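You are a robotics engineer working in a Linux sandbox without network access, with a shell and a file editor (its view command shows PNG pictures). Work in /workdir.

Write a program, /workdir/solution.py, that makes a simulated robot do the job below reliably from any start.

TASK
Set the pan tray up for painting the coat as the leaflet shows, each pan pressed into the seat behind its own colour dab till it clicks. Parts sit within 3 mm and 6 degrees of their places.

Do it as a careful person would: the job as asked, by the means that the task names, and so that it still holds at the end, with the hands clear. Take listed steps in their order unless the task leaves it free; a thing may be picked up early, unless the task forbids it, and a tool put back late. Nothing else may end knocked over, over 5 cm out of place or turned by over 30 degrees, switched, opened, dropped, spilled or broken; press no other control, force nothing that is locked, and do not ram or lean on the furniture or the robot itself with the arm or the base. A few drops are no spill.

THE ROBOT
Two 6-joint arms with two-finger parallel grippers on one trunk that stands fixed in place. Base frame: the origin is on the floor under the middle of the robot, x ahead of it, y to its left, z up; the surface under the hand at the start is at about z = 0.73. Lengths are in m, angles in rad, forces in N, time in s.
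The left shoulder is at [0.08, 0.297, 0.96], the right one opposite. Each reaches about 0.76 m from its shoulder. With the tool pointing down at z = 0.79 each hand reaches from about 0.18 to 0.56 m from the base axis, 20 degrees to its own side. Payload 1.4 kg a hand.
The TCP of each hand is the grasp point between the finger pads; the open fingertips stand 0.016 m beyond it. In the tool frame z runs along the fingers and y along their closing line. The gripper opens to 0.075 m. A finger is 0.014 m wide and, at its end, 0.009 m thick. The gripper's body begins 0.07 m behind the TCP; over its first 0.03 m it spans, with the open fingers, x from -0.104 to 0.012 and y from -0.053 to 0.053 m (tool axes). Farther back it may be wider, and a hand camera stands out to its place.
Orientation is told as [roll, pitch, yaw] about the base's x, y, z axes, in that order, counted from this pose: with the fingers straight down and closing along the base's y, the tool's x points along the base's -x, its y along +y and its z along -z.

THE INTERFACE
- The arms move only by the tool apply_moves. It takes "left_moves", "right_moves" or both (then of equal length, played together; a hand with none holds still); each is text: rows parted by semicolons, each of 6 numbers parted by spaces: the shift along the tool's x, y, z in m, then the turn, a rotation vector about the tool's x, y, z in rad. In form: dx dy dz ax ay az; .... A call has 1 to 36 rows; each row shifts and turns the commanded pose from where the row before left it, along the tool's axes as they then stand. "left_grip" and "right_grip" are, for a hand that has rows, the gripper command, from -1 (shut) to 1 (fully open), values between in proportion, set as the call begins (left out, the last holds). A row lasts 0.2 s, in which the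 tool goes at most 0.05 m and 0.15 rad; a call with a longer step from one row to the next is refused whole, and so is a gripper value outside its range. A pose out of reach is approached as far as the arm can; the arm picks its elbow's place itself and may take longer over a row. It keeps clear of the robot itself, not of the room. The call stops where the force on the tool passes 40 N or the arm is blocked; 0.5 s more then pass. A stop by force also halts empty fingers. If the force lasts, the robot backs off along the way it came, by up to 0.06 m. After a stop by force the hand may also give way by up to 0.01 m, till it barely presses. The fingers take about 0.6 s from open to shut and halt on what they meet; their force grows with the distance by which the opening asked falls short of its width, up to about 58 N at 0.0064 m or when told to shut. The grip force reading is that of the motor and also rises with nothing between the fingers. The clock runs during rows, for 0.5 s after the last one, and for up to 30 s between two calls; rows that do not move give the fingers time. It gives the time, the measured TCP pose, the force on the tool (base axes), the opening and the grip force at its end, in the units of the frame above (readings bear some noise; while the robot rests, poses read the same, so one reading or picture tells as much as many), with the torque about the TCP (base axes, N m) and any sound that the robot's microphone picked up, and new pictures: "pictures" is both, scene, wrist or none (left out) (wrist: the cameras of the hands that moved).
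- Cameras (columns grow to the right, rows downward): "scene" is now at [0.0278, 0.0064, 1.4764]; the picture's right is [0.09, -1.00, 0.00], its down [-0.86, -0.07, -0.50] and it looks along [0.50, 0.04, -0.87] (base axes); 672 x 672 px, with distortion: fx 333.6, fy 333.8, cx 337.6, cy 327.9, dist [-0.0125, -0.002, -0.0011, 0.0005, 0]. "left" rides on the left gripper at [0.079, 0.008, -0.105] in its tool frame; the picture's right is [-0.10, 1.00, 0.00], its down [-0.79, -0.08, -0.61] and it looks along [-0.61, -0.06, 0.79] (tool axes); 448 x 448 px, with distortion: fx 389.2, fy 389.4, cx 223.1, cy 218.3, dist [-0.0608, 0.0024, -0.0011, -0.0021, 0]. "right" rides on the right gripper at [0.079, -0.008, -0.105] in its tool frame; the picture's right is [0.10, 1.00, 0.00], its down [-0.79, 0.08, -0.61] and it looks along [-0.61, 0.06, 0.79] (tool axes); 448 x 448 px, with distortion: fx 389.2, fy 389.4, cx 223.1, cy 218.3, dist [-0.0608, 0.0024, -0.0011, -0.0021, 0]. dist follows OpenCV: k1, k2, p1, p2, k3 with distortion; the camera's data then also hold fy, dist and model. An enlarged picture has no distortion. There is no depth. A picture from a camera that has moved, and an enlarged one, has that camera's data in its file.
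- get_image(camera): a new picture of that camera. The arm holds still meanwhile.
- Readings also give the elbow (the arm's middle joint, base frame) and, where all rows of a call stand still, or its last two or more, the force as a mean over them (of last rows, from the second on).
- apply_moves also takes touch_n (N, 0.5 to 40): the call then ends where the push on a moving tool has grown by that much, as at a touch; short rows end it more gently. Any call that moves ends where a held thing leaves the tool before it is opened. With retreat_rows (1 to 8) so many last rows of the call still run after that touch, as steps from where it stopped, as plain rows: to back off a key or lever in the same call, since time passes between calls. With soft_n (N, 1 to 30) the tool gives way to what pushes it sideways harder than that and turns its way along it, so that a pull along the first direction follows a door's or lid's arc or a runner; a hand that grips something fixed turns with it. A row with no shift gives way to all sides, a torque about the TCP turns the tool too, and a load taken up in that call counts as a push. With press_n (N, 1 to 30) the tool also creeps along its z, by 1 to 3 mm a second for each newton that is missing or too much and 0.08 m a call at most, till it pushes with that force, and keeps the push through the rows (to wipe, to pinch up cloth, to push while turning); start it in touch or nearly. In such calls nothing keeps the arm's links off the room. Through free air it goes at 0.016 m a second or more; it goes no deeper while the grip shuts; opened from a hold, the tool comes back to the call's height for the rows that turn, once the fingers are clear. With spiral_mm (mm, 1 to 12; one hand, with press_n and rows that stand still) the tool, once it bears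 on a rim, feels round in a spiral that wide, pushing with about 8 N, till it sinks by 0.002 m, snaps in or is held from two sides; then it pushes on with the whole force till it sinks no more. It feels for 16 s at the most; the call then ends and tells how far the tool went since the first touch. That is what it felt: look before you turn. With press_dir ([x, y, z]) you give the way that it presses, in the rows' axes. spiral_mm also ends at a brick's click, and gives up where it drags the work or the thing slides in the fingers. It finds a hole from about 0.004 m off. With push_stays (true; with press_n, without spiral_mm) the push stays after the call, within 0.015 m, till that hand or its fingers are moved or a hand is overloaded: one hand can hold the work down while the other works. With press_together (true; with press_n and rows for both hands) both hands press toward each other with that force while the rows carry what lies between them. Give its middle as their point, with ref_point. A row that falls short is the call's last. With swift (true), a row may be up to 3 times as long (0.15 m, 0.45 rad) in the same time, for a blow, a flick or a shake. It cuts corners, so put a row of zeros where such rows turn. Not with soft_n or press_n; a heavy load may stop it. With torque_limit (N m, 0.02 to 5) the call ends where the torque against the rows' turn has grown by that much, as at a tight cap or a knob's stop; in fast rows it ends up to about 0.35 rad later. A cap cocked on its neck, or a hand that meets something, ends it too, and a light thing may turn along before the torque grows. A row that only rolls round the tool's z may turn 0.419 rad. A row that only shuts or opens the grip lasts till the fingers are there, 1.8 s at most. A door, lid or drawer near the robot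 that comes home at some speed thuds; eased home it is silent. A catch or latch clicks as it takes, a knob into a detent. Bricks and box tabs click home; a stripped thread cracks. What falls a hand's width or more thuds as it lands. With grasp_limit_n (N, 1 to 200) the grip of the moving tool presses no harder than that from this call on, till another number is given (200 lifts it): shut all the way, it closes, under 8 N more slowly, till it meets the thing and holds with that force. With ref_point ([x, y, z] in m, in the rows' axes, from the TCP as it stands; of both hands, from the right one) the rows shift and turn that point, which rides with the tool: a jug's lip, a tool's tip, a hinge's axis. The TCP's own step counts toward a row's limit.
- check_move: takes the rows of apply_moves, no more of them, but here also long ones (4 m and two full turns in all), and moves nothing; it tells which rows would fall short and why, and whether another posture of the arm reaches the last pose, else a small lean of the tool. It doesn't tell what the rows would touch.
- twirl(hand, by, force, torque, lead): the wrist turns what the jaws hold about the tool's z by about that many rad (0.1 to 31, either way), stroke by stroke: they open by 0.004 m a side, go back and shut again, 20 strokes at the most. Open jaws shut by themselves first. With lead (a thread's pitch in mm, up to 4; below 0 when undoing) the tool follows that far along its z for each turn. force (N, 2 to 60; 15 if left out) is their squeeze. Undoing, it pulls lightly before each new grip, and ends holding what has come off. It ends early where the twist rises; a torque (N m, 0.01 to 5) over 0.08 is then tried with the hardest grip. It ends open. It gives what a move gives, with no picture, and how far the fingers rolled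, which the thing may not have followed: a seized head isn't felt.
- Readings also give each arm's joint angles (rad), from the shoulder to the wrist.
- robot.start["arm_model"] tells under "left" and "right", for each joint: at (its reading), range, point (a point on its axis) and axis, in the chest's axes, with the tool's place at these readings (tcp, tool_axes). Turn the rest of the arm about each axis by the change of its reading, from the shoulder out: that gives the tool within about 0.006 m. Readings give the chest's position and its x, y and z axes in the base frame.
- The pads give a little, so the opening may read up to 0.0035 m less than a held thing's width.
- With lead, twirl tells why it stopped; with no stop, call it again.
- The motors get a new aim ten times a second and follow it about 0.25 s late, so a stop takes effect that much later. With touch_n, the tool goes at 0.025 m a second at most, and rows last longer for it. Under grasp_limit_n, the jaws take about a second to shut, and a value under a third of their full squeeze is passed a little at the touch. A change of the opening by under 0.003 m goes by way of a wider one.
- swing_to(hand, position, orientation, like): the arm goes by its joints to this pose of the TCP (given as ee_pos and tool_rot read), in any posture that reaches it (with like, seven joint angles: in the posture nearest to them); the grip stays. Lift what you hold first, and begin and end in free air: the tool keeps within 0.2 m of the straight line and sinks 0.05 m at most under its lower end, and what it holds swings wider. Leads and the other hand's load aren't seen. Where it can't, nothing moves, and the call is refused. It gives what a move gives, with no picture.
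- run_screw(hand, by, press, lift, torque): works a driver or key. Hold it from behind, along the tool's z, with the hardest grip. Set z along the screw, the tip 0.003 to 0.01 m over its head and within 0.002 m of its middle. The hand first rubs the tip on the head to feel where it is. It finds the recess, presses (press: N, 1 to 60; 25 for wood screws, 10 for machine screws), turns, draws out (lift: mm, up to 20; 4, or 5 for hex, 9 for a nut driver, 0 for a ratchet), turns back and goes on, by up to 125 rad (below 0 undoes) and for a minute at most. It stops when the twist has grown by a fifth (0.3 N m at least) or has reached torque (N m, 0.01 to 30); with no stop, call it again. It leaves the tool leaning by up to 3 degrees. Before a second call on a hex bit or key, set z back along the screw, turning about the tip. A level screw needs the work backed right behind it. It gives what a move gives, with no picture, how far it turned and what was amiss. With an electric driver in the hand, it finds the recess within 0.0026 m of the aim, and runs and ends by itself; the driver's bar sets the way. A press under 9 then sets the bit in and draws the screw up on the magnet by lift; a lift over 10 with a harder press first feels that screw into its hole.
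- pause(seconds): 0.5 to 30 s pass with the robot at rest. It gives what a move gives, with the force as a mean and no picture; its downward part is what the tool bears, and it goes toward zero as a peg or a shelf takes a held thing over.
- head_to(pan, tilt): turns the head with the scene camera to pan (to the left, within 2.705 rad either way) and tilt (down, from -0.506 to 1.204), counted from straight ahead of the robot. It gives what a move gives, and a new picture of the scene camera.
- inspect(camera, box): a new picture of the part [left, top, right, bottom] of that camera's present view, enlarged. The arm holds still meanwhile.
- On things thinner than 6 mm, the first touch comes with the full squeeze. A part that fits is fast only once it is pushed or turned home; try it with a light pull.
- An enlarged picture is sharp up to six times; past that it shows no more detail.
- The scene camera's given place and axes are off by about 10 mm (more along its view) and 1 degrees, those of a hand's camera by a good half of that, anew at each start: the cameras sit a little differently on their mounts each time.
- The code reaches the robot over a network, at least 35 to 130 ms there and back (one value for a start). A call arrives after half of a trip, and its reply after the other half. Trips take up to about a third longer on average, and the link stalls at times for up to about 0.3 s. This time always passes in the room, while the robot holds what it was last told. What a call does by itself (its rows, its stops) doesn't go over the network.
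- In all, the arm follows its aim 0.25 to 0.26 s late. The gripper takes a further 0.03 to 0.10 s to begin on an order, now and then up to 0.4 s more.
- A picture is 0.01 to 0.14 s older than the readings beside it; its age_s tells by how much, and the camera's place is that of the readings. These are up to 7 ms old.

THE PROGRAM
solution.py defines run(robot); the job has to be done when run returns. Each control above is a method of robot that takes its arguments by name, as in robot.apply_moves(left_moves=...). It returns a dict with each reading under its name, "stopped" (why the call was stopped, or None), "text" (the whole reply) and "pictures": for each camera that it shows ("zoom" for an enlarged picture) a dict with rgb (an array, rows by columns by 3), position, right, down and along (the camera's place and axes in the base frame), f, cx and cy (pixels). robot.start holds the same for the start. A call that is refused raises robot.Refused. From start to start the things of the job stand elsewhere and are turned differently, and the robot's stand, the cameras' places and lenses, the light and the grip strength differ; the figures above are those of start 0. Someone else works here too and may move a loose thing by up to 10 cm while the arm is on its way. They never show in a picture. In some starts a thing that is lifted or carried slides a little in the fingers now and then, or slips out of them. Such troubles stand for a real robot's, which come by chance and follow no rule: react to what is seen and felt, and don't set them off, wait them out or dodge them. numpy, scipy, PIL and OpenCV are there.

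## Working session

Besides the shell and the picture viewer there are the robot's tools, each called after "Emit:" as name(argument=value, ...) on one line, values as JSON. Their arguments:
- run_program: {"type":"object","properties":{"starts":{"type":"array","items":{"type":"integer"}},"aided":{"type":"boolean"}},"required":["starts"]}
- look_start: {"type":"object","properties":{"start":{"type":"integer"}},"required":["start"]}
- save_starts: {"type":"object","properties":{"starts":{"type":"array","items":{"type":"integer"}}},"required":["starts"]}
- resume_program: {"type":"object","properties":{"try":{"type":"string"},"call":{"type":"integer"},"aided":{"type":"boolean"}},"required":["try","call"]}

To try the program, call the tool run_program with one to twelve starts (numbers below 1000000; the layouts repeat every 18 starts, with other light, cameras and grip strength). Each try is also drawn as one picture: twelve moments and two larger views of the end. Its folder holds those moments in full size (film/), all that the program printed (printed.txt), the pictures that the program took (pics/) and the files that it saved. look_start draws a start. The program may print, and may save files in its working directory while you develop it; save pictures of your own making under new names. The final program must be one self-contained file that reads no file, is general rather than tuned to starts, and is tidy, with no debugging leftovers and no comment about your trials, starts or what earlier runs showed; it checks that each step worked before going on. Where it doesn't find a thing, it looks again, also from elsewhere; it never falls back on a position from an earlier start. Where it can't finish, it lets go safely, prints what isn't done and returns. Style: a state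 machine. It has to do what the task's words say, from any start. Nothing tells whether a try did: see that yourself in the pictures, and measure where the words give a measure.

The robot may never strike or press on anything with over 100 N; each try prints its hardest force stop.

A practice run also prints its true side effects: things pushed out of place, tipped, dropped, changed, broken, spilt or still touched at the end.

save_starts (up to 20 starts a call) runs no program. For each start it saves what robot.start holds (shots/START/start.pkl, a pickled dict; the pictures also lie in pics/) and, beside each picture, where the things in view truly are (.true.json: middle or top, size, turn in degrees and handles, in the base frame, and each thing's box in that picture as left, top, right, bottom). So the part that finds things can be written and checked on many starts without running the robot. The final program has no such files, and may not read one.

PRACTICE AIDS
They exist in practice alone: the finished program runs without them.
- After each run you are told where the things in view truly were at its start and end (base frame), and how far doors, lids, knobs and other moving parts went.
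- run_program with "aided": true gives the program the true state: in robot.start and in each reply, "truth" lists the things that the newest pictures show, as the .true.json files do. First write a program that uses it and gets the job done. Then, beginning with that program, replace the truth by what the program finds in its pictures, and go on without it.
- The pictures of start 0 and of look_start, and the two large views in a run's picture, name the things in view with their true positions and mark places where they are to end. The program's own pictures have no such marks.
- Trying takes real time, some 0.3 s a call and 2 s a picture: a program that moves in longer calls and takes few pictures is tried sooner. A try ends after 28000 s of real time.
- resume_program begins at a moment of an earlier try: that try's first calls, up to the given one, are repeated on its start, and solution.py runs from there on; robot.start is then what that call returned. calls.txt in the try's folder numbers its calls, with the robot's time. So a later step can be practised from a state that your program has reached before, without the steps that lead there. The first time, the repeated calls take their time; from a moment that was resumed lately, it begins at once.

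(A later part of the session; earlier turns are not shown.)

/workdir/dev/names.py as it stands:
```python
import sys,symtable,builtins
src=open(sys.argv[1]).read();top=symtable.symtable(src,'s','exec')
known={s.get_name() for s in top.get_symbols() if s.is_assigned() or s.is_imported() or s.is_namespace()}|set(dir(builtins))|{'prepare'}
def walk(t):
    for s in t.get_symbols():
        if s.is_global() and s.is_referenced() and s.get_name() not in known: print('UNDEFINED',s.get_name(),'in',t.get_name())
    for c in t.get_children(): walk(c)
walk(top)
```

View /tmp/a.png

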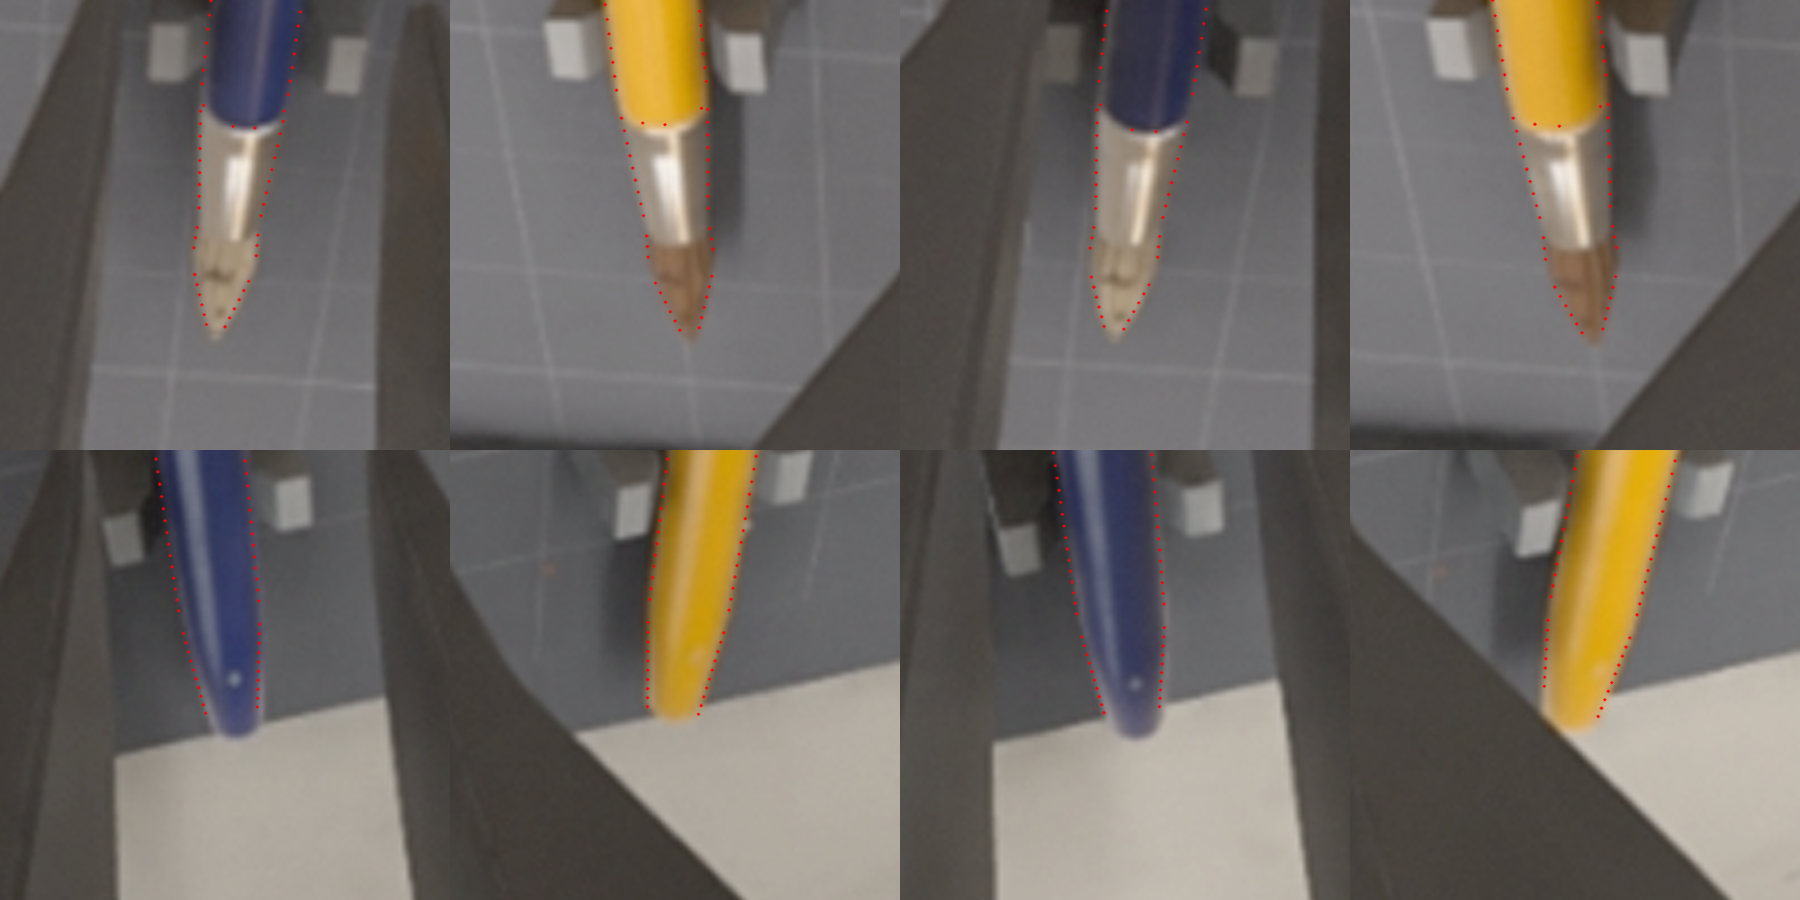

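```bash
cd /workdir; ls; wc -l src/*; cat build.sh; cat src/p1*
```

```text
__pycache__
build.sh
dev
pics
runs
shots
solution.py
src
start0
  199 src/p1_geometry.py
  117 src/p2_shapes.py
  242 src/p3_vision.py
  287 src/p4_world.py
  235 src/p5_arm.py
  100 src/p6_plan.py
  309 src/p7_job.py
 1489 total
#!/bin/bash
# build.sh [final | extra-file]
cd /workdir
if [ "$1" = final ]; then cat src/p*.py > solution.py; else cat src/p*.py dev/hook.py $1 > solution.py; fi
OMP_NUM_THREADS=1 python3 solution.py && python3 dev/names.py solution.py && wc -l solution.py
"""Sets the pan tray up as its leaflet shows.

The scene camera finds the tray and the parts, a planner picks a hand and a hold for each part
(by way of a free spot on the mat where one hold will not do), and the hand's camera steers the
grasp and the insertion. Lengths are in mm and angles in degrees; a pose is a 4 x 4 matrix.
"""
import itertools

import cv2
import numpy as np
from scipy.optimize import linear_sum_assignment
from scipy.spatial import ConvexHull
from scipy.spatial.transform import Rotation

# ---------------------------------------------------------------------------------- geometry

X, Y, Z = np.eye(3)
norm = np.linalg.norm


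def pose(place=(0, 0, 0), turn=(0, 0, 0)):
    """The pose at a place, turned by a rotation vector or matrix."""
    T = np.eye(4)
    T[:3, 3] = place
    T[:3, :3] = turn if np.ndim(turn) == 2 else Rotation.from_rotvec(turn, degrees=True).as_matrix()
    return T


def spin(axis, angle):
    return pose(turn=axis * angle)


def inv(T):
    return np.linalg.inv(T)


def apply(T, points):
    """Points carried by a pose, or by each of a stack of poses."""
    return points @ np.swapaxes(T[..., :3, :3], -1, -2) + T[..., None, :3, 3]


def gap(A, B):
    """Shift and rotation vector, in the outer frame's axes, that take pose A to pose B."""
    turn = Rotation.from_matrix(B[:3, :3] @ A[:3, :3].T).as_rotvec(degrees=True)
    return np.r_[B[:3, 3] - A[:3, 3], turn]


def moved(T, by):
    return pose(T[:3, 3] + by[:3], pose(turn=by[3:])[:3, :3] @ T[:3, :3])


def raised(T, height):
    return pose(Z * height) @ T


def tilt(T):
    return np.degrees(np.arccos(np.clip(T[..., 2, 2], -1, 1)))


def corners(low, high):
    return np.array(list(itertools.product(*zip(low, high))), float)


def circle(centre, radius, count):
    angle = np.arange(count) * 2 * np.pi / count
    return np.add(centre, radius * np.c_[np.cos(angle), np.sin(angle), 0 * angle])


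def hull(points):
    """The planes of the convex solid round some points, repeated to a fixed count."""
    planes = np.unique(ConvexHull(points).equations.round(6), axis=0)
    return np.resize(planes, (20, 4))


def hidden(points, eye, solids, swell):
    """Which points lie behind one of the convex solids, swollen by so much, as seen from the eye."""
    if not len(solids):
        return np.zeros(len(points), bool)
    solids = np.asarray(solids)
    start = np.einsum("pi,sji->psj", points, solids[..., :3]) + solids[..., 3] - swell
    end = solids[..., :3] @ eye + solids[..., 3] - swell
    cross = start / np.where(start == end, 1e-9, start - end)
    enter = np.where(start >= end, cross, 0).max(2)
    leave = np.where(start < end, cross, 1).min(2)
    return (np.maximum(enter, 0) < np.minimum(leave, 1)).any(1)


class Shape:
    """What a camera can make out of a thing: its edges, its tinted faces and what it hides."""

    def __init__(self, half=(0, 0, 0), step=2.0):
        self.half = np.array(half, float)
        self.step = step
        self.edges = np.zeros((0, 9))       # point, tangent, side from which alone it shows
        self.lathe = np.zeros((0, 3))       # station on the axis, radius, slope
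        self.axis = Z
        self.solids = []
        self.skin = np.zeros((0, 3))        # where its colour shows
        self.round = False
        self.same = [pose()]                # turns that leave it looking the same
        self.stances = [pose()]             # the ways in which it can lie, the right one first

    def bulk(self):
        """Points all over the outside of the shape."""
        grid = np.array(list(itertools.product(*(np.linspace(-1, 1, int(h / 2.5) + 2) for h in self.half))))
        grid = grid[abs(grid).max(1) == 1]
        if self.round:
            grid[:, :2] *= (abs(grid[:, :2]).max(1) / (norm(grid[:, :2], axis=1) + 1e-9))[:, None]
        return grid * self.half

    def path(self, points, facing=(0, 0, 0)):
        points = np.array(points, float)
            count = max(1, int(norm(b - a) / self.step))
            part = (np.arange(count) + 1.0)[:, None] / (count + 1)
            rest = np.tile(np.r_[(b - a) / norm(b - a), facing], (count, 1))
            self.edges = np.r_[self.edges, np.c_[a + part * (b - a), rest]]

    def frame(self, centre, half_x, half_y, facing=0):
        """A level rectangle; facing 1 or -1 shows each side from outside or inside only."""
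        for out, along in ((X * half_x, Y * half_y), (Y * half_y, X * half_x)):
            for side in (1, -1):
                middle = np.add(centre, side * out)
                self.path([middle - along, middle + along], facing * side * out / norm(out))

    def slab(self, centre, half_y, profile, pieces):
        """A plate from the right half of its outline in x and z, and that of its convex pieces."""
        def faces(points):
            return [np.insert(np.array(points, float), 1, side * half_y, axis=1) + centre for side in (-1, 1)]
        outline = faces(profile + [(-x, z) for x, z in profile[::-1]] + profile[:1])
        for points in outline + list(np.stack(outline, 1)[:-1]):
            self.path(points)
        for piece in pieces:
            right, left = (np.concatenate(faces([(side * x, z) for x, z in piece])) for side in (1, -1))
            self.solids += [hull(np.r_[right, left])] if min(piece)[0] == 0 else [hull(right), hull(left)]

    def ring(self, centre, radius, facing=0):
        out = circle((0, 0, 0), 1, int(2 * np.pi * radius / self.step))
        self.edges = np.r_[self.edges, np.c_[centre + radius * out, np.cross(Z, out), facing * out]]

    def turned(self, axis, profile):
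        """The outline of a round body from its profile of (station, radius)."""
        self.axis = axis
        for a, b in zip(np.array(profile, float), profile[1:]):
            count = max(1, int((b[0] - a[0]) / self.step))
            part = (np.arange(count) + 1.0)[:, None] / (count + 1)
            slope = np.full(count, (b[1] - a[1]) / (b[0] - a[0]))
            self.lathe = np.r_[self.lathe, np.c_[a + part * (b - a), slope]]

    def seen_from(self, eye):
        """Points and tangents of the edges that show from an eye in the shape's own frame."""
        edges = self.edges
        sight = eye - edges[:, :3]
        facing = (sight * edges[:, 6:]).sum(1) / norm(sight, axis=1)
        edges = edges[(facing > 0.1) | ~edges[:, 6:].any(1)]
        found = [edges[~hidden(edges[:, :3], eye, self.solids, -0.2), :6]]
        across = eye - self.axis * (eye @ self.axis)
        station, radius, slope = self.lathe.T[:, :, None]
        cos = (radius + slope * (eye @ self.axis - station)) / (norm(across) + 1e-9)
        across /= norm(across) + 1e-9
        for side in (1, -1):
            out = cos * across + side * np.sqrt(abs(1 - cos ** 2)) * np.cross(self.axis, across)
            tangent = (self.axis + slope * out) / np.hypot(1, slope)
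            found.append(np.c_[station * self.axis + radius * out, tangent][abs(cos[:, 0]) < 0.9])
        found = np.concatenate(found)
        return found[:, :3], found[:, 3:]



class Cup(Shape):
    """A round vessel with a rounded lip."""

    def __init__(self, radius, height, wall, floor):
        super().__init__((radius, radius, height / 2))
        self.wall, self.floor = wall, floor - height / 2
        self.round = True
        self.ring(Z * (0.7 - height / 2), radius - 0.3)
        self.turned(Z, [(-height / 2, radius), (height / 2, radius)])
        self.solids = [hull(np.r_[circle(Z * height / 2, radius, 18), circle(Z * (0.7 - height / 2), radius - 0.3, 18)])]
        self.skin = circle((0, 0, 0), radius * 0.7, 12)
        self.same = [spin(Z, yaw) for yaw in range(0, 360, 15)]
        self.stances += [spin(X, 90), spin(X, 180)]

    def seen_from(self, eye):
        radius, _, top = self.half
        out = circle((0, 0, 0), 1, int(2 * np.pi * radius / self.step))
        along = np.cross(Z, out)
        lip = out * (radius - self.wall / 2) + Z * (top - self.wall / 2)
        grazing = np.cross(along, eye - lip)
        grazing /= norm(grazing, axis=1)[:, None]
        found = [np.hstack(super().seen_from(eye))]
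        for normals in (grazing, -grazing):
            clear = (normals[:, 2] > -0.3) & ((eye[2] > top) | (out @ eye > radius))
            found.append(np.c_[lip + normals * self.wall / 2, along][clear])
        if eye[2] > top:
            floor = out * (radius - self.wall) + Z * self.floor
            mouth = floor + (eye - floor) * (top - self.floor) / (eye[2] - self.floor)
            found.append(np.c_[floor, along][norm(mouth[:, :2], axis=1) < radius - self.wall - 0.5])
        return np.hsplit(np.concatenate(found), 2)
```

```bash
cd /workdir; cat src/p2* src/p3*
```

```text
# ------------------------------------------------------------------ the things and their places

MAT_TOP, MAT_THICKNESS = 738.0, 8.0
PLATE = 11.0                                # the tray's floor over the mat
SEATS = [(x, 108.0 - 37 * k) for x in (68.0, 4.0) for k in range(5)]    # the back row first
DAB_BEFORE_SEAT = 27.5
RINGS = [(67.9, -98.1), (7.9, -98.1), (-60.1, -98.1)]
SLOT, FIXED_REST = (-64.2, 52.1), (-64.2, -21.9)
NOTCH, NOTCH_FLOOR = 14.0, 16.0
BRUSH_MIDDLE = 24.1
# Blocks in the frame of the tray or the mat: x, y, half length, half width, top.
ON_TRAY = [(0, 0, 100, 135, PLATE), (*SEATS[2], 21, 91, PLATE + 3.5), (*SEATS[7], 21, 91, PLATE + 3.5),
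           (4, -98, 88, 30, PLATE + 4.7), (*SLOT, 30.6, 8, PLATE + 5.6), (*FIXED_REST, 27, 4, PLATE + 24)]
BRUSH_STANDS = [(x, y) for x in (-124, -64) for y in (-217, -287)]
ON_MAT = [(40, -200, 260, 637, -MAT_THICKNESS), (-10, 0, 170, 350, 0), (20, -295, 31, 8, 6)]
ON_MAT += [(x, y, 12.5, 4, 8) for x, y in BRUSH_STANDS]
POSTS = [(x + side * 9, y, 3.5, 4, 16) for x, y in BRUSH_STANDS for side in (1, -1)]
# Lightness and chroma against the mat.
WHITE, STEEL, BLACK = (0.9, 0.01, 0.03, -0.04), (-0.2, 0.04, 0.01, -0.05), (-0.8, 0.03, 0, -0.03)
TEAL, BLUE, YELLOW = (0.1, -0.15, 0.1, 0.05), (-0.3, -0.3, -0.14, 0.44), (0.15, 0.75, 0.42, -1.17)


def add_rest(shape, centre):
    shape.slab(centre, 4, [(27, -12), (27, 12), (22.5, 12), (19.4, 8), (19.4, 4), (8.6, 4), (8.6, 8), (5.6, 12)],
               [[(0, -12), (27, -12), (27, 4)], [(0, 0), (8.6, 0), (8.6, 8), (5.6, 12)],
                [(27, 0), (19.4, 0), (19.4, 8), (22.5, 12), (27, 12)]])


def tray_shape():
    shape = Shape((100, 135, 35), step=4.0)
    walls = [(seat, 17.3, 12.45, 3.45, -1) for seat in SEATS]
    walls += [(seat, 21.0, 91.1, 3.45, 1) for seat in (SEATS[2], SEATS[7])]
    walls += [(SLOT, 27.5, 4.6, 5.6, -1), (SLOT, 30.6, 8.0, 5.6, 1)]
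    for place, half_x, half_y, height, facing in walls:
        shape.frame((*place, PLATE + height), half_x, half_y)
        if half_y > 5:
            shape.frame((*place, PLATE), half_x, half_y, facing)
    for place, bore in zip(RINGS, (19.43, 19.43, 26.43)):
        for radius, facing in ((bore, -1), (bore + 3.55, 1)):
            shape.ring((*place, PLATE + 4.7), radius)
            shape.ring((*place, PLATE), radius, facing)
    add_rest(shape, (*FIXED_REST, PLATE + 12))
    shape.frame((-0.5, 0, PLATE - 0.5), 99.1, 133.9, -1)
    shape.solids.append(hull(corners((-100, -135, 0), (100, 135, PLATE - 0.5))))
    return shape


def pan_shape(painted):
    shape = Shape((17, 12, 7))
    shape.slab((0, 0, 0), 12, [(17, -7), (17, 7)], [[(0, -7), (17, -7), (17, 7)]])
    if painted:
        shape.frame((0, 0, 7), 15.55, 10.55)
    shape.skin = np.array([(x, y, 7.0) for x in (-11, 0, 11) for y in (-6, 0, 6)])
    shape.same.append(spin(Z, 180))
    shape.stances += [spin(X, 90), spin(X, 180), spin(Y, 90)]
    return shape


def rest_shape():
    shape = Shape((27, 4, 12))
    add_rest(shape, (0, 0, 0))
    shape.skin = np.array([(x, 0, z) for x in range(-24, 25, 8) for z in (-6, 2)], float)
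    shape.same.append(spin(Z, 180))
    shape.stances += [spin(X, 90), spin(X, 180)]
    return shape


def brush_shape():
    shape = Shape((80, 5, 5))
    shape.turned(X, [(-78, 3.3), (-58, 5), (40, 5), (59, 3.7), (66, 4), (79, 0.8)])
    for station, radius in ((-79.5, 2), (40, 5), (59.5, 3.7)):
        hoop = circle((0, 0, station), radius, 12)[:, ::-1]
        for a, b in zip(hoop, np.roll(hoop, 1, axis=0)):
            shape.path([a, b], (a + b) * (0, 1, 1) / (2 * radius))
    shape.solids = [hull(corners((-80, -4.5, -4.5), (80, 4.5, 4.5)))]
    shape.skin = np.outer(np.arange(-76, 40, 6), X)
    shape.same = [spin(X, roll + flip) for flip in (0, 180) for roll in (0, 10, -10, 20, -20)]
    return shape


def stands_shape():
    shape = Shape()
    horn = [(11.85, 0), (11.85, 15.5), (8.2, 15.5), (5.4, 11.6), (5.4, 8)]
    for x, y in BRUSH_STANDS:
        shape.slab((x, y, 0), 3.9, horn, [[(0, 0), (11.85, 0), (11.85, 8)], horn])
    return shape


def hand_shape(opening):
    """The fingers and the gripper's body in the tool frame."""
    shape = Shape()
    for side in (1, -1):
        def spot(x, out, z):
            return x, side * (opening / 2 + out), z
        shape.path([spot(8.2, 1.67, 11.2), spot(8.4, 6.18, -15.1), spot(8.6, 22.57, -54.9)])
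        if opening > 60:
            shape.path([spot(-2.8, -1.46, 11.2), spot(-41.1, 0.95, -28.9)])
        levels = [[spot(x, out, z) for x in (8.5, back) for out in (inner, outer)] for z, back, inner, outer
                  in ((15, -3, -1, 1.5), (-15, -28, 0, 6.2), (-70, -80, 0, 29))]
        shape.solids += [hull(levels[0] + levels[1]), hull(levels[1] + levels[2])]
    shape.solids.append(hull(corners((-104, -53, -100), (10, 53, -66))))
    return shape


TRAY, REST, BRUSH = tray_shape(), rest_shape(), brush_shape()
PAN, BLANK_PAN = pan_shape(True), pan_shape(False)      # white paint makes no edge in its pan
DIPPER, DISH = Cup(19, 30, 1.5, 1.4), Cup(26, 18, 3.15, 4)
STANDS = stands_shape()
MAT = Shape((170, 350, 0), step=6.0)
MAT.frame((-10, 0, 0), 170, 350)
TRAY_ON_MAT = Shape(step=8.0)               # as much as a picture of the whole table shows
TRAY_ON_MAT.frame((-10, 0, 0), 170, 350)
TRAY_ON_MAT.frame((0, 0, PLATE - 2), 100, 135)
LEAFLET = Shape((4, 210, 150), step=5.0)    # from the middle of its foot, z up along the sheet
LEAFLET.path([(0, 210, 120), (0, 210, 0), (0, -210, 0), (0, -210, 120)])
LEAFLET_SLANT = 25.0

# ------------------------------------------------------------------------------------ vision

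class View:
    """A picture with its camera: pose in the world, lens, and the things that block its sight."""

    def __init__(self, picture, camera=None):
        self.rgb = picture["rgb"]
        self.smooth = cv2.GaussianBlur(self.rgb.astype(np.float32), (0, 0), 0.6)
        self.size = np.array(self.rgb.shape[1::-1])
        self.focal = np.array([picture["f"], picture.get("fy", picture["f"])])
        self.centre = np.array([picture["cx"], picture["cy"]])
        self.lens = picture.get("dist", np.zeros(5))
        u, _, v = np.linalg.svd(np.c_[picture["right"], picture["down"], picture["along"]])
        self.told = pose(1000 * np.array(picture["position"]), u @ v)
        self.camera = self.told if camera is None else camera
        self.blocks = []                    # (pose in the camera's frame, shape)
        self.strokes = None
        self.grey = np.full(3, 98.0)

    def hide(self, things):
        """Tells which things, as (pose, shape), may block the sight from now on."""
        self.blocks = [(inv(self.camera) @ T, shape) for T, shape in things]

    def project(self, points):
        local = (points - self.camera[:3, 3]) @ self.camera[:3, :3]
        flat = local[..., :2] / np.maximum(local[..., 2:], 10)
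        if self.lens.any():
            k1, k2, p1, p2, k3 = self.lens
            r = np.minimum((flat * flat).sum(-1, keepdims=True), 2.5)
            flat = flat * (1 + r * (k1 + r * (k2 + r * k3)) + 2 * flat @ [[p2], [p1]]) + r * (p2, p1)
        return flat * self.focal + self.centre

    def slopes(self, points):
        """Pixels per mm that points move in the picture along each world axis."""
        axes = self.camera[:3, :3].T
        local = ((points - self.camera[:3, 3]) @ axes.T)[..., None]
        depth = np.maximum(local[..., 2:, :], 10)
        return self.focal[:, None] * (axes[:2] - local[..., :2, :] / depth * axes[2]) / depth

    def shows(self, points, border=4):
        """Which world points lie in the picture and are not behind a known thing."""
        pixels = self.project(points)
        clear = ((pixels >= border) & (pixels < self.size - 1 - border)).all(1)
        for T, shape in self.blocks:
            back = inv(self.camera @ T)
            clear[clear] = ~hidden(apply(back, points[clear]), inv(T)[:3, 3], shape.solids, 1.0)
        return clear

    def outline(self, shape, T, whole=False):
        """The edges of a shape that show: own-frame points, pixels and normals in the picture."""
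        points, tangents = shape.seen_from((inv(T) @ self.camera)[:3, 3])
        if not whole:
            clear = self.shows(apply(T, points))
            points, tangents = points[clear], tangents[clear]
        pixels = self.project(apply(T, points))
        along = self.project(apply(T, points + 0.1 * tangents)) - pixels
        return points, pixels, along[:, ::-1] * (-1, 1) / (norm(along, axis=1)[:, None] + 1e-12)

    def share(self, shape, T):
        """How much of a shape's outline the picture shows."""
        return self.shows(apply(T, self.outline(shape, T, whole=True)[0])).mean()

    def sample(self, pixels, image=None):
        pixels = np.asarray(pixels, np.float32)
        return cv2.remap(self.smooth if image is None else image, pixels[..., 0], pixels[..., 1],
                         cv2.INTER_CUBIC, borderMode=cv2.BORDER_REPLICATE)

    def colour(self, points):
        return np.median(self.sample(self.project(points)[None])[0], axis=0)

    def tones(self, colours):
        """Lightness and chroma against the mat's colour, which cancels the light."""
        ratio = np.log(np.maximum(colours, 4) / self.grey)
        return np.concatenate([ratio.mean(-1, keepdims=True), ratio - ratio.mean(-1, keepdims=True)], -1)

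    def erase(self, shape, T):
        """Takes a thing that is accounted for out of the search for others."""
        pixels = np.round(self.outline(shape, T)[1] / 2 - 0.25).astype(np.int32)
        for strokes in self.stroke_maps() if len(pixels) else []:
            if len(shape.skin):
                cv2.fillConvexPoly(strokes, cv2.convexHull(pixels), -0.05)
            for pixel in pixels:
                cv2.circle(strokes, pixel, 1, 0, -1)

    def edges_near(self, pixels, normals, reach):
        """For each pixel, how far along its normal the likeliest edge lies, and how sure it is."""
        steps = np.arange(-reach - 1, reach + 1.01, 0.5)
        across = pixels[:, None] + normals[:, None] * steps[:, None]
        along = normals[:, None, ::-1] * (-1, 1)
        profile = sum(self.sample(across + k * along) for k in (-2, -1, 0, 1, 2)) / 5
        rise = norm(profile[:, 2:] - profile[:, :-2], axis=2) / np.sqrt(3)
        before, peak, after = rise[:, :-2], rise[:, 1:-1], rise[:, 2:]
        merit = np.sqrt(peak) * np.exp(-0.5 * (steps[2:-2] / (0.6 * reach)) ** 2)
        merit *= (peak >= before) & (peak > after) & (peak > 1.5)
        best = np.arange(len(pixels)), merit.argmax(1)
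        bend = np.minimum(before[best] - 2 * peak[best] + after[best], -1e-6)
        offset = steps[2:-2][best[1]] + np.clip((before[best] - after[best]) / bend / 4, -.5, .5)
        return offset, (merit[best] > 0) * np.minimum(peak[best] / 6, 1)

    def stroke_maps(self):
        """How much each spot looks like an edge, at half size, for eight directions of the normal."""
        if self.strokes is None:
            dx, dy = (cv2.Sobel(self.smooth, cv2.CV_32F, *d) / 8 for d in ((1, 0), (0, 1)))
            xx, xy, yy = (dx * dx).mean(2), (dx * dy).mean(2), (dy * dy).mean(2)
            total = xx + yy + 1e-3
            self.strokes = []
            for angle in np.arange(8) * np.pi / 8:
                cos, sin = float(np.cos(angle)), float(np.sin(angle))
                share = (xx * cos ** 2 + 2 * xy * cos * sin + yy * sin ** 2) / total
                stroke = halved(total / (total + 16) * share * share * share)
                near, wide = (cv2.GaussianBlur(stroke, (0, 0), blur) for blur in (0.6, 4))
                self.strokes.append(near - 0.7 * wide)
        return self.strokes


def halved(image):
    return cv2.resize(image, None, fx=0.5, fy=0.5, interpolation=cv2.INTER_AREA)


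def directions(normals):
    """Which of the eight stroke maps suits each normal."""
    return np.round(np.arctan2(normals[:, 1], normals[:, 0]) * 8 / np.pi).astype(int) % 8


def window_mean(maps, pixels, reach):
    """The mean, over pixels and their half-size maps, of the square windows round them."""
    total = np.zeros((2 * reach + 1, 2 * reach + 1), np.float32)
    for image, (u, v) in zip(maps, (np.round(pixels / 2 - 0.25).astype(int) - reach).tolist()):
        piece = image[max(v, 0):max(v + 2 * reach + 1, 0), max(u, 0):max(u + 2 * reach + 1, 0)]
        top, left = max(-v, 0), max(-u, 0)
        total[top:top + piece.shape[0], left:left + piece.shape[1]] += piece
    return total / max(len(pixels), 1)


def slide(view, shape, T, reach, depth=1.0, tint=None, count=1):
    """Slides a shape's outline over the picture by up to reach mm: the best (merit, pose) pairs.

    depth weighs a change of height against a level shift; tint is a map of the shape's colour.
    """
    points, pixels, normals = view.outline(shape, T, whole=tint is not None)
    if len(pixels) < 12:
        return []
    every = slice(None, None, len(pixels) // (200 if tint is None else 70) + 1)
    middle = norm(pixels - pixels.mean(0), axis=1).argmin()
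    anchor = apply(T, points[[middle]])[0]
    scale = norm(view.slopes(anchor)) / 2.8
    radius = int(reach * scale) + 1
    merit = window_mean([view.stroke_maps()[way] for way in directions(normals[every])], pixels[every], radius)
    if tint is not None:
        spots = view.project(apply(T, shape.skin))
        merit += 0.25 * window_mean([tint] * len(spots), spots, radius)
    found = []
    for _ in range(count):
        _, best, _, at = cv2.minMaxLoc(merit)
        cv2.circle(merit, at, int(8 * scale), -1, -1)
        point, target = anchor.copy(), pixels[middle] + 2 * (np.array(at) - radius)
        for _ in range(2):
            slopes = view.slopes(point)
            loose = (slopes * (1, 1, depth ** 2 + 1e-4)).T
            point += loose @ np.linalg.solve(slopes @ loose, target - view.project(point))
        found.append((best, pose(point - anchor, np.eye(3)) @ T))
    return found


def fit(views, shape, T, spread, prior=None, reaches=(5, 4, 3, 2, 1.5, 1.5), frame=np.eye(3)):
    """Draws a shape's edges onto those in the pictures, held to a prior pose by its spread.

    Gives the pose, the share of its edges that the pictures bear out, and the pose's spread.
    """
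    prior = T if prior is None else prior
    axes = np.kron(np.eye(2), frame) / spread
    stiffness = axes @ axes.T
    for reach in reaches:
        pairs = []
        for view in views:
            points, pixels, normals = view.outline(shape, T)
            if len(points):
                offset, sure = view.edges_near(pixels, normals, reach)
                pairs.append((view, points, pixels + normals * offset[:, None], normals, sure))
        if sum(len(pair[1]) for pair in pairs) < 12:
            return T, 0.0, np.array(spread, float)
        sure = np.concatenate([pair[4] for pair in pairs])
        for _ in range(3):
            rows, misses = [], []
            for view, points, targets, normals, _ in pairs:
                world = apply(T, points)
                pull = np.einsum("pi,pij->pj", normals, view.slopes(world))
                rows.append(np.c_[pull, np.radians(np.cross(world - T[:3, 3], pull))])
                misses.append(((targets - view.project(world)) * normals).sum(1))
            rows, misses = np.concatenate(rows), np.concatenate(misses)
            weights = sure / (1 + (misses / (0.4 * reach)) ** 2) ** 2
            knowledge = rows.T @ (rows * weights[:, None]) + stiffness
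            T = moved(T, np.linalg.solve(knowledge, rows.T @ (weights * misses)
                                         + stiffness @ gap(T, prior)))
    support = np.mean(sure / (1 + (misses / 1.0) ** 4))
    return T, support, np.sqrt(np.diag(inv(knowledge)))


def swarm_search(view, shape, T, spread, frame):
    """A few poses round T whose edges lie on those of the picture: a swarm of poses closes in on them."""
    points, _, normals = view.outline(shape, T)
    if len(points) < 12:
        return []
    every = slice(None, None, len(points) // 100 + 1)
    points, ways = points[every], directions(normals[every])
    middle = apply(T, points.mean(0)[None])[0]
    random = np.random.default_rng(0)
    swarm = np.zeros((1, 6))
    for count, scatter, blur, kept in ((4000, 1.0, 2.0, 80), (25, 0.3, 1.2, 50), (25, 0.12, 0.6, 30), (25, 0.05, 0.3, 150)):
        swarm = (swarm[:, None] + scatter * random.standard_normal((len(swarm), count, 6))).reshape(-1, 6)
        steps = (swarm * spread).reshape(-1, 2, 3) @ frame.T
        poses = np.tile(np.eye(4), (len(swarm), 1, 1))
        poses[:, :3, :3] = Rotation.from_rotvec(steps[:, 1], degrees=True).as_matrix()
        poses[:, :3, 3] = middle + steps[:, 0] - poses[:, :3, :3] @ middle
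        poses = poses @ T
        maps = np.array([cv2.GaussianBlur(strokes, (0, 0), blur) for strokes in view.stroke_maps()])
        cells = (view.project(apply(poses, points)) / 2 + 0.25).clip(0, view.size / 2 - 1).astype(int)
        merit = maps[ways, cells[..., 1], cells[..., 0]].mean(1)
        best = np.argsort(0.004 * merit.max() * (swarm ** 2).sum(1) - merit)[:kept]
        swarm, poses = swarm[best], poses[best]
    found = []
    for T in poses:
        if len(found) < 3 and all(norm(gap(T, other)) > 2 for other in found):
            found.append(T)
    return found


def locate(view, shape, prior, spread, frame=np.eye(3), enough=0.88):
    """Like fit, for a shape that may lie some way off. The spread counts along the axes of frame."""
    best = fit([view], shape, prior, spread, frame=frame)
    for centre, share in ((prior, 1.0), (None, 0.3)):
        if best[1] < enough:
            starts = swarm_search(view, shape, best[0] if centre is None else centre, share * np.array(spread), frame)
            best = max([best] + [fit([view], shape, T, spread, prior, frame=frame) for T in starts], key=lambda result: result[1])
    return best


def unlike(tones, tone):
    """How far tones lie from a thing's own, in units of what light and gloss can do to it."""
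    chroma = norm(tones[..., 1:] - tone[1:], axis=-1) / (0.06 + 0.25 * norm(tone[1:]))
    return np.hypot(chroma, (tones[..., 0] - tone[0]) / 0.5)
```

```bash
cd /workdir; cat src/p4*
```

```text
# ------------------------------------------------------------------------------- the work place

TIPS = np.array([pose()] + [pose(turn=axis * angle) for axis in circle((0, 0, 0), 1, 12) for angle in range(4, 33, 4)])


class Part:
    """A loose thing: how it looks, where it lies (T, None while unknown) and where it belongs."""

    def __init__(self, name, shape, tone, seat, depth):
        self.name, self.shape, self.tone = name, shape, np.array(tone)
        self.look = BLANK_PAN if shape is PAN and unlike(self.tone, np.array(WHITE)) < 1.5 else shape
        self.seat = seat                    # its place in the tray's frame
        self.goal = None                    # and in the world
        self.depth = depth                  # how far it sinks past the rim of its seat
        self.bulk = shape.bulk() * ((1, 0, 1) if shape is BRUSH else 1)
        self.T = None
        self.home = self.clicked = False
        self.tries = self.relays = 0
        self.failed = []                    # (arm, tool pose) of the holds that did not work

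    def off_goal(self, T):
        """The least shift and turn that take a pose of the part to its goal."""
        return gap(T, likest(self.shape, self.goal, T))


def likest(shape, T, other):
    """Among the poses that look the same as T, the one turned least from another."""
    if shape.round or shape is BRUSH:
        turn = (inv(T) @ other)[:3, :3]
        a, b = (0, 1) if shape.round else (1, 2)
        return T @ spin(shape.axis, np.degrees(np.arctan2(turn[b, a] - turn[a, b], turn[a, a] + turn[b, b])))
    return max((T @ same for same in shape.same), key=lambda S: np.sum(S[:3, :3] * other[:3, :3]))


def levelled(shape, T):
    """The nearest pose in which a shape lies flat."""
    if shape is BRUSH:
        return pose(T[:3, 3], Z * np.degrees(np.arctan2(T[1, 0], T[0, 0])))
    up = T[2, :3]
    if shape.round:
        flat = Z * np.sign(up[2]) if abs(up[2]) > 0.7 else up * (1, 1, 0)
    else:
        flat = np.where(abs(up) == abs(up).max(), up, 0)
    turn = Rotation.align_vectors([Z], [T[:3, :3] @ flat / norm(flat)])[0]
    return pose(T[:3, 3], turn.as_matrix() @ T[:3, :3])


def attitudes(shape, tumbled):
    """The turns in which a search tries a shape."""
    if shape is BRUSH:
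        return [] if tumbled else [spin(Z, yaw) for yaw in range(2, 362, 4)]
    if shape.round and not tumbled:
        return [pose()] + [spin(Z, yaw) @ spin(X, 20) for yaw in range(0, 360, 45)]
    return [spin(Z, yaw) @ stance for stance in (shape.stances[1:] if tumbled else shape.stances[:1])
            for yaw in range(0, 360 if abs(stance[2, 2]) < 0.5 else 1 if shape.round else 180, 15)]


class World:
    """The tray, the leaflet and the parts, as the cameras have found them."""

    def __init__(self, tray, leaflet, dabs):
        self.mat, self.tray, self.leaflet = tray, None, leaflet

        def part(name, shape, tone, place, floor, depth, yaw=0):
            return Part(name, shape, tone, pose((*place, floor + shape.half[2]), Z * yaw), depth)

        self.parts = [part(f"pan {k % 5 + 1} of the {('back', 'front')[k // 5]} row", PAN, dab, seat, PLATE, 3.5)
                      for k, (seat, dab) in enumerate(zip(SEATS, dabs))]
        self.parts += [part(f"{name} dipper", DIPPER, STEEL, ring, PLATE, 4.7)
                       for name, ring in zip(("back", "front"), RINGS)]
        self.parts += [part("mixing dish", DISH, TEAL, RINGS[2], PLATE, 4.7),
                       part("brush rest", REST, BLACK, SLOT, PLATE, 5.6)]
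        self.parts += [part(f"{name} brush", BRUSH, tone, (SLOT[0] + side * NOTCH, BRUSH_MIDDLE),
                            PLATE + NOTCH_FLOOR, 5, 90)
                       for name, tone, side in (("blue", BLUE, 1), ("yellow", YELLOW, -1))]
        self.put_tray(tray)

    def put_tray(self, tray):
        """Notes where the tray is, with the seats and what sits in them."""
        self.tray = tray
        for part in self.parts:
            part.goal = tray @ part.seat
            if part.home:
                part.T = part.goal

    def floor(self, points):
        """The height of the table, the mat or the tray under some points."""
        heights = np.full(len(points), -MAT_THICKNESS)
        for frame, blocks in ((self.mat, ON_MAT), (self.tray, ON_TRAY)):
            x, y, _ = apply(inv(frame), points).T
            for middle_x, middle_y, half_x, half_y, top in blocks:
                heights[(abs(x - middle_x) <= half_x) & (abs(y - middle_y) <= half_y) & (heights < top)] = top
        return MAT_TOP + heights

    def obstacles(self, but=None):
        """All that a hand must keep clear of, as (pose, half size, whether round); table and mat come first."""
        found = [(frame @ pose((x, y, top - 50)), (half_x, half_y, 50), False)
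                 for frame, blocks in ((self.mat, ON_MAT + POSTS), (self.tray, ON_TRAY))
                 for x, y, half_x, half_y, top in blocks]
        found += [(part.T, part.shape.half, part.shape.round)
                  for part in self.parts if part is not but and part.T is not None]
        found += [(self.leaflet @ pose((30, 0, 150)), (35, 215, 160), False),
                  (self.mat @ pose((300, 540, 200)), (300, 100, 400), False),      # the shelf
                  (pose((0, 0, 825)), (172, 430, 17), False)]                       # the robot's plate
        return found + [(pose((60, y, 930)), (62, 62, 90), True) for y in (-300, 300)]

    def misfit(self, view, part, T):
        """How little the colour seen at a pose is that of the part."""
        spots = apply(T, part.shape.skin)
        spots = spots[view.shows(spots)]
        if len(spots) < 3:
            return 1.0
        tone = view.tones(view.colour(spots))
        if part.shape is PAN and (view.camera[:3, 3] - T[:3, 3]) @ T[:3, 2] < 100:
            return 0.7 + unlike(tone, np.array(WHITE) - (0.3, 0, 0, 0)) / 2
        return unlike(tone, part.tone)

    def rise(self, part, T):
        """How far a pose, or each of a stack, must go up for the part to just touch what is under it."""
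        points = apply(T, part.bulk)
        return (self.floor(points.reshape(-1, 3)).reshape(points.shape[:-1]) - points[..., 2]).max(-1)

    def laid(self, part, T):
        """A pose put down on what is under it, and levelled unless it is plainly tipped."""
        flat = levelled(part.shape, T)
        T = flat if part.shape is BRUSH or norm(gap(T, flat)[3:]) < 6 else T
        return raised(T, self.rise(part, T))

    def settle(self, view, part, T):
        """Fits a pose near T in which the part lies level or tipped over an edge: (pose, support)."""
        results = []
        for tipping in (False, True):
            S, sight = T, T[:3, 3] - view.camera[:3, 3]
            for reaches in ((4, 3, 2), (2, 1.5)):
                S = levelled(part.shape, S)
                if tipping:
                    tips = pose(S[:3, 3]) @ TIPS @ pose(turn=S[:3, :3])
                    S = tips[self.rise(part, tips).argmin()]
                for _ in range(3):
                    S = pose(0.8 * sight * self.rise(part, S) / sight[2]) @ S
                lean = 2 if tipping else 0.3
                S, support, _ = fit([view], part.shape, S, (4, 4, 0.7, lean, lean, 8), reaches=reaches)
            results.append((S, support))
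            if part.shape is BRUSH or support < 0.3 or np.ptp(self.floor(apply(S, 1.2 * part.bulk))) == 0:
                break
        return max(results, key=lambda result: result[1])

    def sightings(self, view, parts, tumbled):
        """Places in a picture where one of these parts, all of one shape, may lie."""
        shape = parts[0].shape
        tones = [part.tone for part in parts] + ([np.array(WHITE)] if tumbled and shape is PAN else [])
        seen = view.tones(halved(view.smooth))
        tint = np.max([np.exp(-unlike(seen, tone) ** 2 / 2) for tone in tones], axis=0).astype(np.float32)
        tinted = cv2.erode(tint, np.ones((2, 2))) > 0.5
        turns = [raised(turn, -apply(turn, parts[0].bulk)[:, 2].min()) for turn in attitudes(shape, tumbled)]
        rough = []
        for x, y in itertools.product(range(-150, 400, 150), range(-680, 400, 150)):
            tile = self.mat @ pose((x, y, 0))
            pixels = view.project(apply(tile, corners((-70, -70, 0), (70, 70, 20))))
            (left, top), (right, bottom) = np.clip([pixels.min(0), pixels.max(0)], 0, view.size).astype(int) // 2
            if tinted[top:bottom, left:right].any():
                for turn in turns:
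                    rough += slide(view, shape, tile @ turn, 90, 0, tint, 1 + len(parts) // 2)
        chosen = []
        for _, T in sorted(rough, key=lambda pair: -pair[0]):
            close = sum(norm(T[:3, 3] - other[:3, 3]) < 14 for other in chosen)
            if close < 3 and self.on_table(T):
                chosen.append(T)
                if len(chosen) == 3 * len(parts) + 8:
                    break
        found = []
        for T in chosen:
            T, support = self.settle(view, parts[0], slide(view, shape, T, 6, 0, tint)[0][1])
            merit = slide(view, shape, T, 0, 0, tint)[0][0]
            found.append(((0.6 * support + 0.7 * merit) * min(1, view.share(shape, T) + 0.2), view, T))
        return found

    def on_table(self, T):
        x, y, _ = (inv(self.mat) @ T)[:3, 3]
        behind, along, _ = (inv(self.leaflet) @ T)[:3, 3]
        return -230 < x < 480 and y < 440 and not (behind > -8 and abs(along) < 225 + behind / 2)

    def follow_tray(self, views):
        """Finds the tray again, in case that it has been shifted."""
        tries = [self.tray] + [T for yaw in range(-20, 21, 4) for _, T in slide(views[0], TRAY, self.tray @ spin(Z, yaw), 120, 0)]
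        T, support, _ = max((fit(views, TRAY, T, (5, 5, 0.01, 0.01, 0.01, 3)) for T in tries), key=lambda result: result[1])
        if support > 0.5 and norm(gap(self.tray, T)) > 1.5:
            self.put_tray(pose((*T[:2, 3], MAT_TOP), Z * gap(pose(), T)[5]))

    def search(self, views):
        """Checks each part at its last place, and looks all over the pictures for the rest."""
        for view in views:
            take_light(view, self.mat)
            view.erase(TRAY, self.tray)
            view.erase(MAT, self.mat)
        for part in self.parts:
            if part.T is not None and not part.clicked:
                self.track(views, part)
        for view, part in itertools.product(views, self.parts):
            if part.T is not None:
                view.erase(part.shape, part.T)
        pans, dippers, others = self.parts[:10], self.parts[10:12], self.parts[12:]
        for group in [pans] + [[part] for part in others] + [dippers]:
            found = []
            for tumbled, enough in ((False, 0.72), (True, 0.52)):
                missing = [part for part in group if part.T is None]
                if missing:
                    found += [item for view in views for item in self.sightings(view, missing, tumbled)]
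                    self.assign(views, missing, found, enough)

    def track(self, views, part):
        views = [view for view in views if view.shows(apply(part.T, part.bulk)).all()]
        for view in views:
            T, support, _ = fit([view], part.look, part.T, (3, 3, 0.3, 1, 1, 3), reaches=(4, 3, 2, 1.5))
            if support > 0.6 and self.misfit(view, part, T) < 2.3:
                part.T = T
                return
        if views:
            part.T, part.home = None, False

    def assign(self, views, parts, found, enough):
        """Gives each part the sighting that suits it best."""
        taken = [part.T for part in self.parts if part.T is not None]
        distinct = []
        for quality, view, T in sorted(found, key=lambda item: -item[0]):
            suits = [quality - 0.03 * self.misfit(view, part, T) ** 2 for part in parts]
            if max(suits) > enough and all(norm(T[:3, 3] - other[:3, 3]) > 15 for other in taken):
                taken.append(T)
                distinct.append((suits, T))
        worth = np.array([suits for suits, _ in distinct]).reshape(-1, len(parts)) - enough
        for row, column in zip(*linear_sum_assignment(np.maximum(worth, 0), maximize=True)):
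            if worth[row, column] > 0:
                parts[column].T = distinct[row][1]
                for view in views:
                    view.erase(parts[column].shape, parts[column].T)


def find_tray(view):
    """The tray's rough pose from a picture of the whole table, or None."""
    rough = [pair for x in (350, 500) for y in (-100, 50, 200) for yaw in (-8, -4, 0, 4, 8)
             for pair in slide(view, TRAY_ON_MAT, pose((x, y, MAT_TOP), Z * yaw), 100, 0)]
    fits = [fit([view], TRAY_ON_MAT, T, (20, 20, 15, 1.5, 1.5, 4))
            for _, T in sorted(rough, key=lambda pair: -pair[0])[:5]]
    T, support, _ = max(fits, key=lambda result: result[1])
    return T if support > 0.45 else None


def refine_tray(views, rough):
    """The tray's pose from enlarged pictures, or None."""
    spread = (20, 20, 15, 1.5, 1.5, 2)
    starts = [T for yaw in (-3, 0, 3) for _, T in slide(views[0], TRAY, rough @ spin(Z, yaw), 80, 0)]
    T, support, _ = max((fit(views, TRAY, T, spread, reaches=(6, 4, 3, 2, 1.5, 1.5)) for T in starts),
                        key=lambda result: result[1])
    return T if support > 0.55 else None


def take_light(view, tray):
    """Notes the mat's colour in a picture."""
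    spots = apply(tray, np.array([(x, y, 0) for x in range(-165, 160, 15) for y in range(-340, 341, 20)
                                  if abs(x) > 110 or abs(y) > 145]))
    spots = spots[view.shows(spots)]
    if len(spots) > 10:
        view.grey = view.colour(spots)


def find_mount(view, mount, opening):
    """The camera's pose in the tool frame, from the fingers in its picture."""
    hand, tool = hand_shape(opening), view.camera @ inv(mount)
    starts = [T for depth in (-8, -4, 0, 4, 8) for _, T in slide(view, hand, pose(depth * view.camera[:3, 2]) @ tool, 18)]
    T, support, _ = max((fit([view], hand, T, (5, 5, 5, 0.6, 0.6, 0.6), tool, (8, 6, 4, 3, 2, 1.5)) for T in starts),
                        key=lambda result: result[1])
    return inv(T) @ view.camera


def find_leaflet(views, tray):
    rough = [pair for view in views for yaw in np.arange(-14, 15, 1.0)
             for pair in slide(view, LEAFLET, tray @ pose((220, 0, -MAT_THICKNESS), Z * yaw)
                               @ spin(Y, LEAFLET_SLANT), 90, 0, count=2)]
    starts = [T for _, T in sorted(rough, key=lambda pair: -pair[0]) if (inv(tray) @ T)[0, 3] > 175][:12]
    fits = [fit(views, LEAFLET, T, (10, 10, 0.3, 0.3, 2, 3)) for T in starts]
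    return max(fits, key=lambda result: result[1])[0]


def read_dabs(view, tray):
    patch = np.array([(x - DAB_BEFORE_SEAT, y, PLATE) for x in (-1, 0, 1) for y in (-3, 0, 3, 6)])
    return [view.tones(view.colour(apply(tray, patch + (*seat, 0)))) for seat in SEATS]
```

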